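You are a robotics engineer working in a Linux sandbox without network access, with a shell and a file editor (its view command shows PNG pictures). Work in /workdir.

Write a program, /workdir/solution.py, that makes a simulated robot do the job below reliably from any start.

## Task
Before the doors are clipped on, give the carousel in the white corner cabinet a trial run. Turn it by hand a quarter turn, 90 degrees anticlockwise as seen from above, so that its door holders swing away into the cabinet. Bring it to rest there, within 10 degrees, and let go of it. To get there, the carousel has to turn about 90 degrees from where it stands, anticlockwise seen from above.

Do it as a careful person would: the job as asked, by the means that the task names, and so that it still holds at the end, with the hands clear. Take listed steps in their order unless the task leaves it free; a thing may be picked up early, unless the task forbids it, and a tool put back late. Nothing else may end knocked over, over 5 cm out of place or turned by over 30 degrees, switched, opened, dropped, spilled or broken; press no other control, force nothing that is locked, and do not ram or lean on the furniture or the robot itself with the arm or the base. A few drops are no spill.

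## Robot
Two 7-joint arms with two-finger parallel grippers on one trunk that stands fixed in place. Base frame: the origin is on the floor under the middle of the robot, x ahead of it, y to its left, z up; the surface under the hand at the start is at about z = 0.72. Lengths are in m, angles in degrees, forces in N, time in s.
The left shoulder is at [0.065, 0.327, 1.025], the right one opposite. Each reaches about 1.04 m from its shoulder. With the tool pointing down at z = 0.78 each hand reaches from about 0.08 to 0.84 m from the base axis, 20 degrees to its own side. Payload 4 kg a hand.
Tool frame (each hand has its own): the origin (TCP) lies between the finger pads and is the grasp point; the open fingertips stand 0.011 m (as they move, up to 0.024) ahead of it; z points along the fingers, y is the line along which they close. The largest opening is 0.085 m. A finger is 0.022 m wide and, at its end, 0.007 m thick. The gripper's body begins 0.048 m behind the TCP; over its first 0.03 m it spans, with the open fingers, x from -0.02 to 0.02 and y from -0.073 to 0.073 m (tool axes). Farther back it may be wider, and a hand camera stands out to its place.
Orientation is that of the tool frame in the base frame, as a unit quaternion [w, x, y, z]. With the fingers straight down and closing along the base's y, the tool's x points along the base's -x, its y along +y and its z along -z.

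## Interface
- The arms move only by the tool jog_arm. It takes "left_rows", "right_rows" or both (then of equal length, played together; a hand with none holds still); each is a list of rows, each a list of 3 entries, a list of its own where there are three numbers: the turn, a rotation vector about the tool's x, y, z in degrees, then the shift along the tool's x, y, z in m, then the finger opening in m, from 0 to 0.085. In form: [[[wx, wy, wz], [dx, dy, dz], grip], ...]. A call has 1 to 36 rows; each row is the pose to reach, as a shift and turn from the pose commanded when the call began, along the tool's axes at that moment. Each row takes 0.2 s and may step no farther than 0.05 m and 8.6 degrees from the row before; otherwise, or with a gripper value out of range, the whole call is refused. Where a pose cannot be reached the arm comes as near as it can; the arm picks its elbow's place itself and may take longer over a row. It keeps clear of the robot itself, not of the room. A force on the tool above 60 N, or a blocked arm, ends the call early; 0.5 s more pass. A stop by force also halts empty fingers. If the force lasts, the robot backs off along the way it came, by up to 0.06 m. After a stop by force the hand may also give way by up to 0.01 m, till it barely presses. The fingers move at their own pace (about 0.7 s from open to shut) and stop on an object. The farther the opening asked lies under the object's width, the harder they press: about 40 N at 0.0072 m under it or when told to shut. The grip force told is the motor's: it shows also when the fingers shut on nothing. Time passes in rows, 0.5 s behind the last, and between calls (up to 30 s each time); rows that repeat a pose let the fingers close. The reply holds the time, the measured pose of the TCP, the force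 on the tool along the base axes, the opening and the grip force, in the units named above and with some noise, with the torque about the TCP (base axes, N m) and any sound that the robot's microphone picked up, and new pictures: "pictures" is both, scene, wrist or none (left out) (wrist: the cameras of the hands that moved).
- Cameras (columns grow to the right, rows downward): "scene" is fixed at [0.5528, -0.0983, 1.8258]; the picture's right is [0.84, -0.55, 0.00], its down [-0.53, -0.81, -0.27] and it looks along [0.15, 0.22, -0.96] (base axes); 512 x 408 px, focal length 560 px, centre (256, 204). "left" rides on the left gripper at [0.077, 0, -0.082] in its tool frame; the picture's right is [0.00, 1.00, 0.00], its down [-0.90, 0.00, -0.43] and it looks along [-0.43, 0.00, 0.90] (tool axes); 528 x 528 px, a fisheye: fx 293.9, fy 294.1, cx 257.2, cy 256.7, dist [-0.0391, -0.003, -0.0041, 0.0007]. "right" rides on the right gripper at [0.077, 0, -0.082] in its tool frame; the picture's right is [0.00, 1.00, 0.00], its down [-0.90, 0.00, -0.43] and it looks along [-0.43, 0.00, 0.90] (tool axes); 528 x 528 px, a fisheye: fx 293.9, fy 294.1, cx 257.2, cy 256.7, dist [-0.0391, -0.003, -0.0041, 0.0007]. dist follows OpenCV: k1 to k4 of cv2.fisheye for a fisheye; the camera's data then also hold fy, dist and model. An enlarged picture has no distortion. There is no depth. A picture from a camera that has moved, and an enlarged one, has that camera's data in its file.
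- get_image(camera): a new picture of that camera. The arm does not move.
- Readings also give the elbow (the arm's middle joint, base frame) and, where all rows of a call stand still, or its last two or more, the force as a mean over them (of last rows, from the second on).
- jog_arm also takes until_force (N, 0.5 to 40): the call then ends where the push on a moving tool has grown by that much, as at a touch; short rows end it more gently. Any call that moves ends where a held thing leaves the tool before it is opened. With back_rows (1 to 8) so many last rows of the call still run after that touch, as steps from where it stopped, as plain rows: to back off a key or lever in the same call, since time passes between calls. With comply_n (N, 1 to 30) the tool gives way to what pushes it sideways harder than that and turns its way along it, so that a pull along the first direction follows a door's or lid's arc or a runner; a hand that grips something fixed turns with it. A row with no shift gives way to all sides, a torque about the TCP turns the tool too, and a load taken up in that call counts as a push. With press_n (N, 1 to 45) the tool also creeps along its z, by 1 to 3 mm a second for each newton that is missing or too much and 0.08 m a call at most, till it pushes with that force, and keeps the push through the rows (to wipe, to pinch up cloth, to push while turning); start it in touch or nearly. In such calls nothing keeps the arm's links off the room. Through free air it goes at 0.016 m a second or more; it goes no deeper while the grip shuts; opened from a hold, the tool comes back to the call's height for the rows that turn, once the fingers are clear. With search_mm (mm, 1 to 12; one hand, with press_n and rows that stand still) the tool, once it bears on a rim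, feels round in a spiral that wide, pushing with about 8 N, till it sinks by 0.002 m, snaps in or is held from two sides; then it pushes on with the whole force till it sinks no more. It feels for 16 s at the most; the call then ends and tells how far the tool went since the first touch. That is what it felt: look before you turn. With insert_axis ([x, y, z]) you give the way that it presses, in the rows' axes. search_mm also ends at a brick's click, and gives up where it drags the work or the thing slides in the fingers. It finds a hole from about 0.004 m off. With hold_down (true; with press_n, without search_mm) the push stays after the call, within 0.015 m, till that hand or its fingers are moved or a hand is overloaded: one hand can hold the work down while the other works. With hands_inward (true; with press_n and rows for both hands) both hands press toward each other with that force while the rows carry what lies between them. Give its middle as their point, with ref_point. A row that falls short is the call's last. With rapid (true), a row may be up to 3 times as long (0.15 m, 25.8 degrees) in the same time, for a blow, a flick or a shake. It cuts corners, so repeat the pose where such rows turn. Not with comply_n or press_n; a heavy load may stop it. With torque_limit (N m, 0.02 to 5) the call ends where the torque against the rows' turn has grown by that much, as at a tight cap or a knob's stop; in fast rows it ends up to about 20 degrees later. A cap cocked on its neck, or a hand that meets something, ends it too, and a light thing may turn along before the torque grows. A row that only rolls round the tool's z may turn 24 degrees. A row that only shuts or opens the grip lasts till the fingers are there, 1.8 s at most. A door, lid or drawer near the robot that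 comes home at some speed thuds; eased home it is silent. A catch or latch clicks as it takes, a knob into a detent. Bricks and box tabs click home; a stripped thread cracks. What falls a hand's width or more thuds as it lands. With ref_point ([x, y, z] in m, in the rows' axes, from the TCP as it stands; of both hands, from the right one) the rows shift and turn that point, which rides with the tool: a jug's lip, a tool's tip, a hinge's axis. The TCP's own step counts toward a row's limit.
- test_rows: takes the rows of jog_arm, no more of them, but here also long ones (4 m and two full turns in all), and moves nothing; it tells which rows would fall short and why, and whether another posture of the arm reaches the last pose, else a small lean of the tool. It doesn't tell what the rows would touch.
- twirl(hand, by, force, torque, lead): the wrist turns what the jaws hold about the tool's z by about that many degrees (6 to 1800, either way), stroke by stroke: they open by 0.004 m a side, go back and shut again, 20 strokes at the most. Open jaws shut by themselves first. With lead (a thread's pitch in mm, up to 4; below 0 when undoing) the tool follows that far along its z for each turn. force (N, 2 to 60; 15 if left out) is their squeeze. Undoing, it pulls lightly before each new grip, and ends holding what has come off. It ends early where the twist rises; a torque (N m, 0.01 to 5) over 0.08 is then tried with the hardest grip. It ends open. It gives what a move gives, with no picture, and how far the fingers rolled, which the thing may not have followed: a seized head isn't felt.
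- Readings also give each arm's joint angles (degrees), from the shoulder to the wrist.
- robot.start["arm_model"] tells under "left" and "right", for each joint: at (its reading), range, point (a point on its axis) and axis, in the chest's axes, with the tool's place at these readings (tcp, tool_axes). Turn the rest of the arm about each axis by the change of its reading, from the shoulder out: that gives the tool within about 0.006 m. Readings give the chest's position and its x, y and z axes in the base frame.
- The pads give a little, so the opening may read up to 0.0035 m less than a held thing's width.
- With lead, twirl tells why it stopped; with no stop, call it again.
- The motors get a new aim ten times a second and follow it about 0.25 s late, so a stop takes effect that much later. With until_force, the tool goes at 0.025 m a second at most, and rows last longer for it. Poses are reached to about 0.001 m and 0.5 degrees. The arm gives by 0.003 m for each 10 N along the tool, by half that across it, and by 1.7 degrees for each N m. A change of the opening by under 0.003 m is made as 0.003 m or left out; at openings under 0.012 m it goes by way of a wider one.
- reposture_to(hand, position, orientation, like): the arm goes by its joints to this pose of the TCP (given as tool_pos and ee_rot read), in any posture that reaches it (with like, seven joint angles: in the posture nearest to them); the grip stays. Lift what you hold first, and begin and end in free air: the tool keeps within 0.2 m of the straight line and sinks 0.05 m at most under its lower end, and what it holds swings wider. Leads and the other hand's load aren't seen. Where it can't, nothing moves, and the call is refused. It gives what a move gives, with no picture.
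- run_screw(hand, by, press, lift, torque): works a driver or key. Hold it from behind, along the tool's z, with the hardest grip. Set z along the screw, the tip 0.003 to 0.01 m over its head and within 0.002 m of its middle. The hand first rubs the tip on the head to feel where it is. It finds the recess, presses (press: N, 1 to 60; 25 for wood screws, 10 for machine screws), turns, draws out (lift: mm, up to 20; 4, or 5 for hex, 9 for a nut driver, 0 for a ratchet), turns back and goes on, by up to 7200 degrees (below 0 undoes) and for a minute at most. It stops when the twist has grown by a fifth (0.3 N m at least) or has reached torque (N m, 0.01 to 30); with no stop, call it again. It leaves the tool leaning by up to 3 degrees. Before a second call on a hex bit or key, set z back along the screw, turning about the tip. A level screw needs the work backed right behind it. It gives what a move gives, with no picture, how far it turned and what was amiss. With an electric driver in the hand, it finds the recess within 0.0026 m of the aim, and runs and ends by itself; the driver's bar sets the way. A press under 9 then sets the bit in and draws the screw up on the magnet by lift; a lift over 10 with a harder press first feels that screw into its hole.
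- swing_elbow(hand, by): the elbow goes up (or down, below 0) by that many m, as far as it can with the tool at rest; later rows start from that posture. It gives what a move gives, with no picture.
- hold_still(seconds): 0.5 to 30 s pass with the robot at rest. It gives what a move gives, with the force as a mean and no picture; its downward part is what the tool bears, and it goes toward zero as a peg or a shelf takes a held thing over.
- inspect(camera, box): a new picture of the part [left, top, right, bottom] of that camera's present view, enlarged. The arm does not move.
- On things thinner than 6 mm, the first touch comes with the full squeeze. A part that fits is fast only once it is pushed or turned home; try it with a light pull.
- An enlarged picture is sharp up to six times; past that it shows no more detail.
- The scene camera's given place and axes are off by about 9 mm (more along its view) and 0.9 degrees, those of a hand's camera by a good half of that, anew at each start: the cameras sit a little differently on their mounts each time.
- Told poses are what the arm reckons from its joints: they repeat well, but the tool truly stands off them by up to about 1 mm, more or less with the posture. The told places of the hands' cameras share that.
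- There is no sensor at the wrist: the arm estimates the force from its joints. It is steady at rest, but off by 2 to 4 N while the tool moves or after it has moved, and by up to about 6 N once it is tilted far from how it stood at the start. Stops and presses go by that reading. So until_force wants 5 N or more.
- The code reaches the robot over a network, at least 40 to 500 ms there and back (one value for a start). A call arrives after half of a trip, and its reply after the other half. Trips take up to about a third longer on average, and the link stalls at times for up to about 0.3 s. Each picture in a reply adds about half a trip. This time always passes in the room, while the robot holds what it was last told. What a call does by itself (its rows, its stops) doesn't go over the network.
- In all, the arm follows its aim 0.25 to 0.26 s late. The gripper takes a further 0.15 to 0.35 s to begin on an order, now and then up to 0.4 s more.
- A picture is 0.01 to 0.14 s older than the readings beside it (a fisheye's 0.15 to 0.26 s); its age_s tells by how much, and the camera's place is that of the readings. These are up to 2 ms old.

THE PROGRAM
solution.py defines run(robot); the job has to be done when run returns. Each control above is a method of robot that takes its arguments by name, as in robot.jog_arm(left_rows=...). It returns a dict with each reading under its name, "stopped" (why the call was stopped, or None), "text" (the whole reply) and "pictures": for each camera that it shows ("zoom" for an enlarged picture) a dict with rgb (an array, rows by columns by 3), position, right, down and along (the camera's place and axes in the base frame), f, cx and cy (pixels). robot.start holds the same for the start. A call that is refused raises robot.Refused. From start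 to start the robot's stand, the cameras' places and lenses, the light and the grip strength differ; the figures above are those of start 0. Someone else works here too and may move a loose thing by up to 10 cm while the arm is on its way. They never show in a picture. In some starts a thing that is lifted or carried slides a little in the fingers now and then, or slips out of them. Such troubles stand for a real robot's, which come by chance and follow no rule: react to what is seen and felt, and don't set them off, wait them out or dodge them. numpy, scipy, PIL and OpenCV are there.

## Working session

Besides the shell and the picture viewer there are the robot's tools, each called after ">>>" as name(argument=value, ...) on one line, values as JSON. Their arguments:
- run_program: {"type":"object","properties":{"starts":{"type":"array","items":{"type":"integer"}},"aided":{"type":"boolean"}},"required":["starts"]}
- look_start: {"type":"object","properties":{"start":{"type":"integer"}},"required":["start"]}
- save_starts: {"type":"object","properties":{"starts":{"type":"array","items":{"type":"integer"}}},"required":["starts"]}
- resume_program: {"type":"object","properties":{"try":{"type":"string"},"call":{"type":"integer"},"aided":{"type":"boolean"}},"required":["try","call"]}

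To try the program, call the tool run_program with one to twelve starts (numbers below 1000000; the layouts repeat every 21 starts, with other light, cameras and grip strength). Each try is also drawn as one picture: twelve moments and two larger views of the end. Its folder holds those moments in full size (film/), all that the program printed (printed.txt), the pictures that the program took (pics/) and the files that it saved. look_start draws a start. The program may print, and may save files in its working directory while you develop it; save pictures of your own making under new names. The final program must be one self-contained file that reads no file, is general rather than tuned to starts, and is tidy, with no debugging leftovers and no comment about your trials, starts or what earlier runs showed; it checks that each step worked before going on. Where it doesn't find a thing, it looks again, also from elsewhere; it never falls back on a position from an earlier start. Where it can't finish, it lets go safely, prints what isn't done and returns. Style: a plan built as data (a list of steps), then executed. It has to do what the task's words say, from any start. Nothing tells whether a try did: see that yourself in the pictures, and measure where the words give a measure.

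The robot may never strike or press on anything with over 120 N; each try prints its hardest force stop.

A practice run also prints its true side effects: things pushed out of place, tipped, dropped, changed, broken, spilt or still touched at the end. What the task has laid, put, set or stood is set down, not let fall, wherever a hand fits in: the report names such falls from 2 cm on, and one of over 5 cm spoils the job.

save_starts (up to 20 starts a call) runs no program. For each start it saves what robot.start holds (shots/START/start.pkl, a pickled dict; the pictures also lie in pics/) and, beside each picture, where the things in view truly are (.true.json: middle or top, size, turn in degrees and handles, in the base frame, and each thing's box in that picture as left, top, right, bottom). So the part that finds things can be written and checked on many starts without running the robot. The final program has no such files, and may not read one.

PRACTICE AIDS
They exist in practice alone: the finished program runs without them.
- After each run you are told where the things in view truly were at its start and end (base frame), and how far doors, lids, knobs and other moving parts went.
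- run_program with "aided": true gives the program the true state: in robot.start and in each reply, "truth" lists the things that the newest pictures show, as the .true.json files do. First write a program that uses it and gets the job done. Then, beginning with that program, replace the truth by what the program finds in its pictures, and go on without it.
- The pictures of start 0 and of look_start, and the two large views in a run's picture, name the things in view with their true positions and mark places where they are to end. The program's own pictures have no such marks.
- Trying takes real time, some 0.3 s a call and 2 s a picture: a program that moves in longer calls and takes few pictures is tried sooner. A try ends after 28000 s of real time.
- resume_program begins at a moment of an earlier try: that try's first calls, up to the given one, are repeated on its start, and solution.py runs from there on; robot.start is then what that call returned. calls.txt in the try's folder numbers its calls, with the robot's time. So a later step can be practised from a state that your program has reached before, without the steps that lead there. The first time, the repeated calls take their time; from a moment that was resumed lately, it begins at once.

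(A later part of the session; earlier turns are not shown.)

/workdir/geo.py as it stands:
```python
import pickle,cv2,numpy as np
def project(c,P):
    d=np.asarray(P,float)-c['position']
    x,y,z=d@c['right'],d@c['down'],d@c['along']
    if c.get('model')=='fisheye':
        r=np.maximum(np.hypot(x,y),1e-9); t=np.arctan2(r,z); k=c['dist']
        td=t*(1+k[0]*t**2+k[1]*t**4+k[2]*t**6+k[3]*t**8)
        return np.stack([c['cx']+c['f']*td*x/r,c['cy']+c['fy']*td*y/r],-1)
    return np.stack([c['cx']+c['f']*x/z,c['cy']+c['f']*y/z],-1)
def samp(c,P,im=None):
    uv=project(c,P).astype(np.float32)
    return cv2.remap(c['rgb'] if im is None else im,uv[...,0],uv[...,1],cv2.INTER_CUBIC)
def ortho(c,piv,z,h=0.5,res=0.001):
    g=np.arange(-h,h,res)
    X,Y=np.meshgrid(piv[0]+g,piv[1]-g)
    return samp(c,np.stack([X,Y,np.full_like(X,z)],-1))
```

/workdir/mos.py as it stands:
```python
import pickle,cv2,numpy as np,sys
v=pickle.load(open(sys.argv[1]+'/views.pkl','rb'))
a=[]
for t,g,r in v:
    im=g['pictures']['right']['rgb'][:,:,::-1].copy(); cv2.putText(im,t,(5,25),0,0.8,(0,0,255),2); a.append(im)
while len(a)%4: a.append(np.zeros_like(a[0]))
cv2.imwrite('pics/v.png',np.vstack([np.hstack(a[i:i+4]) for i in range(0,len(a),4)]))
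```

View /workdir/runs/006_start4/film.png

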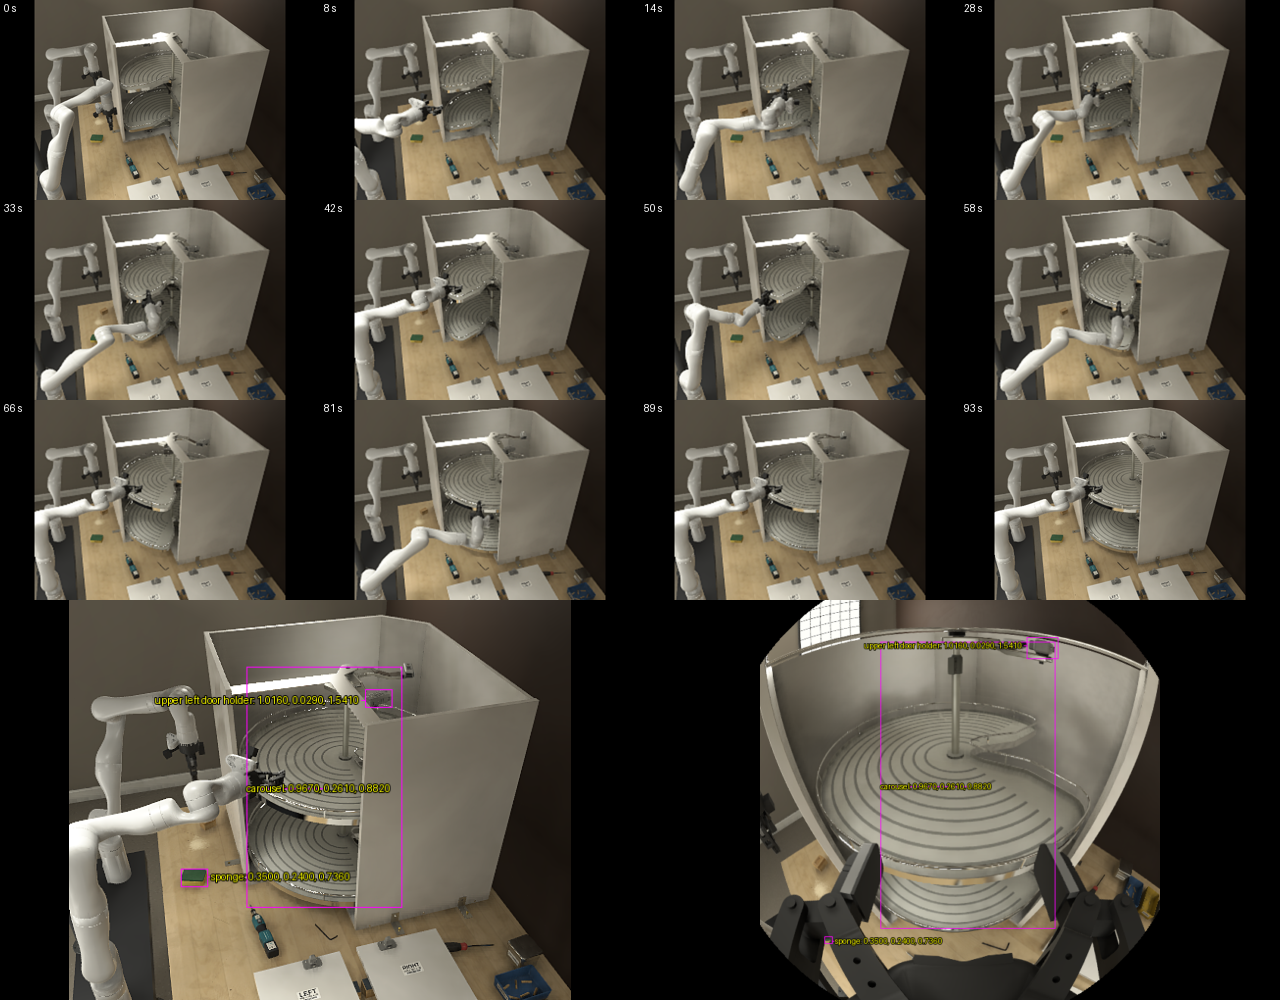

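```bash
cd /workdir; python3 mos.py runs/006_start4; head -12 runs/006_start4/printed.txt;  head -12 runs/006_start21/printed.txt; cp solution.py aided.py
```

```text
go 4.6 ang 0.0 None p [0.4001, -0.2597, 1.2001] F [1.4, -0.7, -1.3] M [0.17, 0.29, -0.07] w 0.0851 0.1 q [16.9, 5.1, 6.4, 72.8, -0.7, 101.8, 49.1] {}
go 7.8 ang 0.0 None p [0.4815, -0.2596, 1.4201] F [2.6, -1.5, 1.1] M [-0.16, 0.16, 0.33] w 0.0851 0.2 q [1.8, -9.6, 28.1, 87.4, -66.6, 76.1, 74.3] {}
go 10.5 ang 0.0 None p [0.5377, -0.0537, 1.4194] F [2.8, -2.8, 0.5] M [0.11, 0.11, 0.4] w 0.0851 0.1 q [-1.2, -7.7, -22.3, 86.3, -26.6, 28.2, 23.9] {}
go 14.2 ang 0.0 None p [0.6802, -0.2022, 1.42] F [2.1, -0.9, 1.4] M [-0.05, -0.02, 0.2] w 0.0851 0.1 q [-18.8, 25.7, -4.8, 51.8, -74.6, 77.9, -15.3] {}
go 18.0 ang 0.0 None p [0.6227, -0.1278, 1.4405] F [2.8, -1.8, 1.0] M [0.09, 0.04, 0.47] w 0.0851 0.2 q [-9.0, 6.7, -8.8, 69.0, -57.6, 53.9, 58.9] {}
go 21.8 ang 0.0 None p [0.6524, 0.1082, 1.2146] F [3.2, -0.1, 0.8] M [-0.06, -0.22, 0.31] w 0.0851 0.1 q [6.1, 31.6, -24.3, 94.8, -127.6, 39.6, 59.5] {}
go 25.6 ang 0.0 None p [0.6904, 0.1682, 1.2145] F [1.6, -3.6, 0.4] M [-0.07, -0.14, 0.55] w 0.0851 0.0 q [13.3, 38.2, -23.4, 82.4, -128.3, 32.4, 58.9] {}
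grip 27.6 ang -0.1 None p [0.69, 0.1683, 1.2157] F [3.1, -2.4, 3.2] M [0.03, -0.27, 0.35] w 0.0577 32.7 q [13.2, 38.0, -23.5, 82.2, -127.6, 31.7, 58.2] {}
arc 33.4 ang 23.9 None p [0.7444, 0.0523, 1.2159] F [2.3, -0.7, 8.3] M [-1.09, 0.6, 0.61] w 0.0573 32.0 q [0.0, 54.6, -19.2, 47.1, -77.4, 67.9, 10.3] {}
grip 36.1 ang 23.9 None p [0.7446, 0.0521, 1.216] F [2.2, -1.4, 1.0] M [0.0, -0.27, 0.28] w 0.0851 0.1 q [0.0, 54.6, -19.3, 47.0, -77.4, 68.0, 10.3] {}
go 38.1 ang 23.9 None p [0.7356, -0.0171, 1.2144] F [2.3, -1.6, 1.8] M [0.04, -0.21, 0.52] w 0.0851 0.0 q [-7.3, 52.6, -20.3, 52.3, -77.3, 73.2, 13.4] {}
go 41.8 ang 23.9 None p [0.6218, -0.1279, 1.4391] F [3.4, -1.7, 0.4] M [0.06, 0.06, 0.41] w 0.0851 0.0 q [-12.7, 6.8, -13.0, 69.5, -57.4, 53.3, 58.9] {}
go 4.7 ang 0.0 None p [0.3996, -0.2602, 1.1999] F [-0.2, -1.1, -0.2] M [0.06, 0.0, -0.1] w 0.0852 0.2 q [25.3, 5.0, 16.0, 73.1, -1.5, 101.9, 50.3] {}
go 8.0 ang 0.0 None p [0.4802, -0.2601, 1.4199] F [-2.3, -0.1, -0.1] M [0.12, -0.12, -0.23] w 0.0852 0.0 q [17.0, -12.3, 38.1, 88.3, -62.2, 71.2, 72.1] {}
go 10.5 ang 0.0 None p [0.5366, -0.154, 1.42] F [-0.9, -0.8, 1.0] M [-0.08, 0.02, 0.1] w 0.0852 0.0 q [14.4, -11.6, 8.3, 90.0, -44.7, 37.8, 47.3] {}
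go 14.7 ang 0.0 None p [0.6798, -0.3026, 1.4204] F [-0.9, -1.0, 1.1] M [-0.16, 0.08, -0.04] w 0.0852 0.1 q [-17.9, 32.4, 23.0, 41.4, -94.3, 96.5, -17.1] {}
go 18.8 ang 0.0 None p [0.6229, -0.227, 1.4398] F [-0.4, -0.9, 1.1] M [0.01, -0.04, 0.04] w 0.0852 0.0 q [3.7, 8.6, 26.6, 67.6, -72.5, 72.1, 69.0] {}
go 23.0 ang 0.0 None p [0.6528, 0.008, 1.2144] F [-1.1, 0.3, -0.2] M [0.13, 0.11, -0.2] w 0.0852 0.1 q [17.2, 25.7, 10.2, 101.3, -119.4, 61.1, 42.7] {}
go 27.0 ang 0.0 None p [0.6897, 0.0681, 1.2152] F [-2.0, 0.7, 0.7] M [-0.04, 0.19, -0.08] w 0.0852 0.1 q [21.7, 31.5, 8.5, 91.4, -122.5, 54.5, 41.5] {}
grip 29.1 ang 0.0 None p [0.6897, 0.0681, 1.2156] F [-2.2, 0.9, 0.8] M [0.3, -0.17, -0.16] w 0.0576 29.9 q [21.8, 31.3, 8.6, 91.2, -122.0, 54.0, 41.0] {}
arc 35.1 ang 23.9 None p [0.7439, -0.0472, 1.2158] F [-2.7, 2.8, 1.9] M [-0.09, -0.09, 0.04] w 0.0572 29.9 q [1.0, 52.8, 9.0, 48.3, -96.8, 88.1, 10.8] {}
grip 37.3 ang 23.9 None p [0.7457, -0.0477, 1.2151] F [-1.5, 2.1, -0.7] M [0.25, -0.02, -0.15] w 0.0852 0.1 q [0.9, 52.8, 8.5, 49.2, -97.5, 87.8, 11.6] {}
go 39.4 ang 23.9 None p [0.7352, -0.1172, 1.2147] F [-1.0, 1.0, -1.8] M [0.26, 0.09, -0.06] w 0.0852 0.0 q [-4.7, 52.2, 10.0, 50.8, -97.2, 94.6, 12.3] {}
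go 43.6 ang 23.9 None p [0.6222, -0.2283, 1.4394] F [-0.8, -0.7, 0.3] M [0.0, -0.02, -0.11] w 0.0852 0.1 q [0.2, 8.4, 22.3, 67.7, -71.8, 71.6, 69.0] {}
```

View /workdir/pics/v.png

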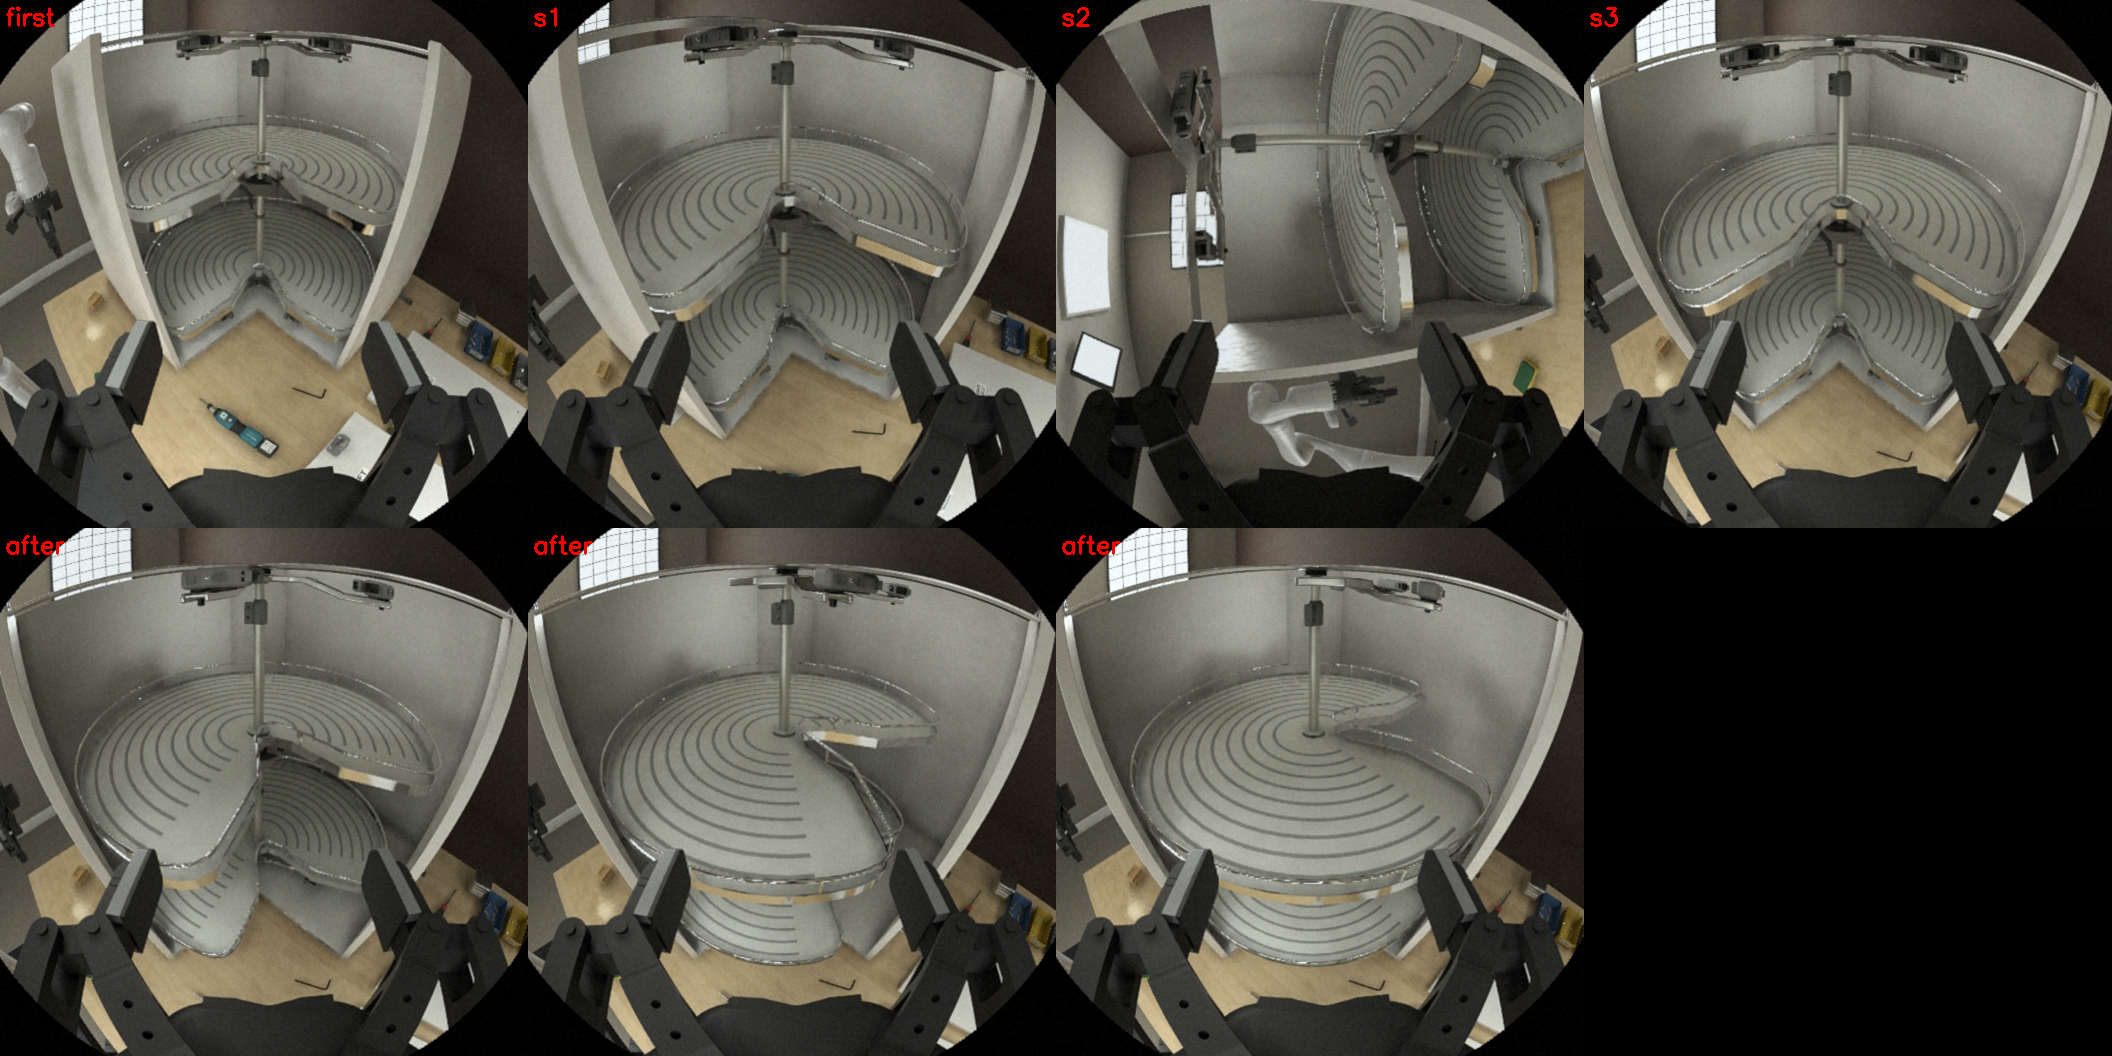

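```bash
cd /workdir; cat > cal.py <<'E'
import pickle,cv2,numpy as np,glob
from scipy.spatial.transform import Rotation as Rot
from scipy.optimize import least_squares
from scipy.ndimage import gaussian_filter1d
from geo import project
def cam(c,m):
    A=np.c_[c['right'],c['down'],c['along']]
    B=A@Rot.from_rotvec(m[3:]).as_matrix()
    return dict(c,position=c['position']+A@m[:3],right=B[:,0],down=B[:,1],along=B[:,2],B=B)
def pol(c,a,r):
    a,r=np.broadcast_arrays(np.radians(a),r)
    return c+np.stack([r*np.cos(a),r*np.sin(a),0*r],-1)
def samp(c,P):
    uv=project(c,P).astype(np.float32); sh=uv.shape[:-1]; uv=uv.reshape(sh[0],-1,2)
    g=np.log(c['rgb'].astype(np.float32).mean(2)+8)
    return cv2.remap(g,uv[...,0],uv[...,1],cv2.INTER_LINEAR).reshape(sh)
def meas(c,cen,radii,ang):
    A,K=np.meshgrid(np.arange(-82,174,3.)+ang,np.arange(9)); A=A.ravel();K=K.ravel();R=radii[K]
    off=np.arange(-20,21)*0.001
    prof=np.mean([samp(c,pol(cen,A[:,None]+d,R[:,None]+off)) for d in (-1,0,1)],0)
    s=gaussian_filter1d(prof,3,axis=1,order=2)[:,8:-8]
    i=s.argmax(1); pk=s.max(1); ok=(i>0)&(i<24); i=np.clip(i,1,23); n=np.arange(len(i))
    fr=0.5*(s[n,i-1]-s[n,i+1])/(s[n,i-1]-2*s[n,i]+s[n,i+1]-1e-12)
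    P=pol(cen,A,R+(i+fr-12)*0.001)
    u=project(c,pol(cen,A,R)); dr=(project(c,pol(cen,A,R+.001))-u)/.001; dt=project(c,pol(cen,A+.1,R))-u; dt/=np.linalg.norm(dt,axis=1)[:,None]
    w=np.abs(dr[:,0]*dt[:,1]-dr[:,1]*dt[:,0])
    ok&=(w*0.035>4)&(pk>0.003)
    return ((P-c['position'])@c['B'])[ok],K[ok],w[ok]
D=[]
for f in ['runs/004_start0','runs/006_start4','runs/006_start8','runs/006_start21']:
    v=pickle.load(open(f+'/views.pkl','rb'))
    v=[v[i] for i in (0,1,2,3,8)] if '004' in f else [g for t,g,r in v]
    car=[[t for t in g['truth'] if t['name']=='carousel'][0] for g in v]
    D.append((np.array(car[0]['pivot'][:2]),[g['pictures']['right'] for g in v],[c['now'] for c in car]))
x=np.r_[1.205,np.linspace(.09,.37,9),np.zeros(6*len(D))]
for it in range(7):
    M=[[meas(cam(c,x[10+6*j:16+6*j]),np.r_[p,x[0]],x[1:10],a) for c,a in zip(cs,an)] for j,(p,cs,an) in enumerate(D)]
    def res(x):
        o=[]
        for j,(p,cs,an) in enumerate(D):
            m=x[10+6*j:16+6*j]
            for c,(ray,K,w) in zip(cs,M[j]):
                c=cam(c,m); d=ray@c['B'].T; P=c['position']+d*((x[0]-c['position'][2])/d[:,2])[:,None]
                o.append((np.linalg.norm(P[:,:2]-p,axis=1)-x[1:10][K])*w)
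            o.append(m/np.r_[[.005]*3,[.01]*3]*0.5)
        return np.concatenate(o)
    s=least_squares(res,x,loss='soft_l1',f_scale=0.3,x_scale=0.01); x=s.x
    print(len(s.fun),np.median(abs(s.fun)),x[:10].round(4))
print((x[10:].reshape(-1,6)*[1e3,1e3,1e3,57.3,57.3,57.3]).round(2))
ims=[]
for j,i in ((1,3),(1,4),(1,5),(1,6),(2,3),(2,6)):
    p,cs,an=D[j]; c=cam(cs[i],x[10+6*j:16+6*j])
    A,R=np.meshgrid(np.arange(0,360,.2)+an[i],np.arange(0.05,0.42,.0015))
    g=samp(c,pol(np.r_[p,x[0]],A,R)); im=cv2.cvtColor(np.clip(np.exp(g)*1.3,0,255).astype(np.uint8),8)
    for a in (176,274): im[::6,a*5]=(0,0,255)
    ims.append(im)
cv2.imwrite('pics/pol.png',np.vstack(ims))
pickle.dump((x,D),open('cal.pkl','wb'))
E
python3 cal.py
```

```text
12088 0.1199248274132489 [1.2004 0.0896 0.1244 0.1594 0.1942 0.2291 0.264  0.2989 0.3338 0.3689]
14055 0.11182451237718495 [1.2003 0.0896 0.1245 0.1595 0.1944 0.2293 0.2642 0.2991 0.334  0.3691]
14028 0.11057186242226749 [1.2002 0.0896 0.1246 0.1595 0.1944 0.2293 0.2642 0.2991 0.334  0.3691]
14015 0.10992301266499821 [1.2002 0.0897 0.1246 0.1595 0.1944 0.2293 0.2642 0.2991 0.3341 0.3692]
14016 0.10993157952315395 [1.2002 0.0897 0.1246 0.1595 0.1944 0.2293 0.2643 0.2992 0.3341 0.3692]
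14016 0.10943595085728788 [1.2002 0.0897 0.1246 0.1595 0.1944 0.2293 0.2643 0.2992 0.3341 0.3692]
14017 0.10947296048820071 [1.2002 0.0897 0.1246 0.1595 0.1944 0.2293 0.2643 0.2992 0.3341 0.3692]
[[-0.02 -1.21 -6.97 -0.36  0.27  0.32]
 [-5.47 -4.85  4.68 -0.48  0.55 -0.28]
 [ 4.88  2.39  9.25  0.64 -0.2   0.25]
 [-2.94 -4.95 -0.99 -0.71 -0.26  0.51]]
```

View /workdir/pics/pol.png

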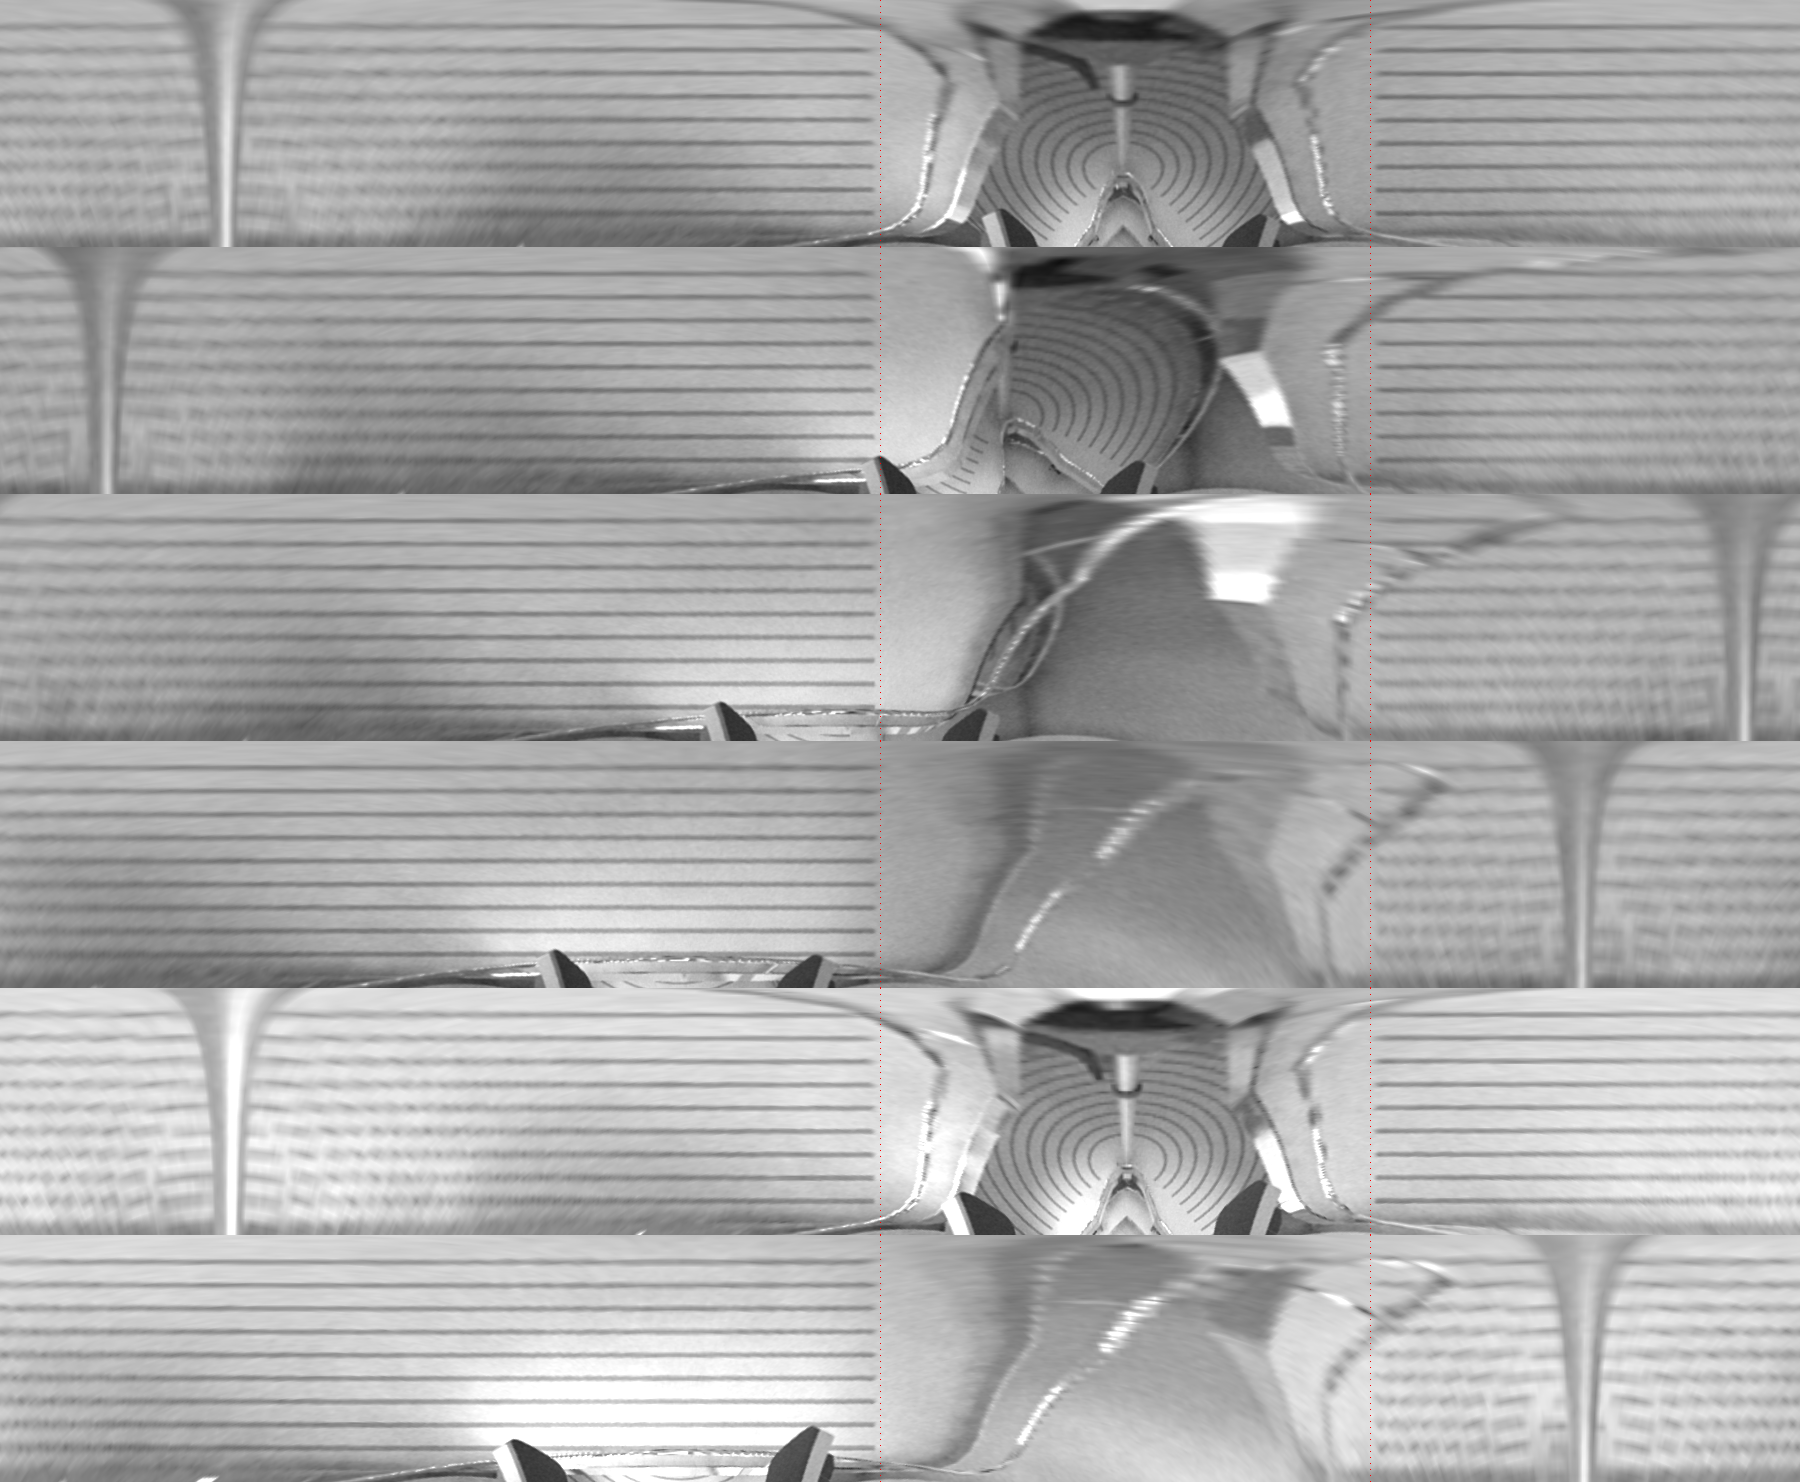

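```bash
cd /workdir; sed '/^D=\[\]/,$d' cal.py > callib.py; python3 - <<'E'
from callib import *
x,D=pickle.load(open('cal.pkl','rb'))
rows=[]
for cen in ((-0.42,-0.09),(-0.09,-0.42)):
    row=[]
    for j in (0,1,2):
        p,cs,an=D[j]
        g=np.arange(-0.06,0.06,0.001); X,Y=np.meshgrid(p[0]+cen[0]+g,p[1]+cen[1]-g)
        acc=0
        for c in cs[:5]:
            c=cam(c,x[10+6*j:16+6*j])
            m=np.median([samp(c,np.stack([X,Y,0*X+z],-1)) for z in np.arange(1.28,1.5,.01)],0)
            gy,gx=np.gradient(m); e=np.hypot(gx,gy); acc=acc+np.sqrt(e/e.max())
        im=cv2.cvtColor(cv2.resize((acc/acc.max()*255).astype(np.uint8),None,fx=5,fy=5),8)
        for k in range(2,600,50): im[k,::4]=(0,255,255); im[::4,k]=(0,255,255)
        cv2.circle(im,(302,302),3,(0,0,255),-1)
        row.append(im)
    rows.append(np.hstack(row))
cv2.imwrite('pics/w.png',np.vstack(rows))
E
```

```text
<stdin>:13: RuntimeWarning: invalid value encountered in divide
<stdin>:14: RuntimeWarning: invalid value encountered in cast
```

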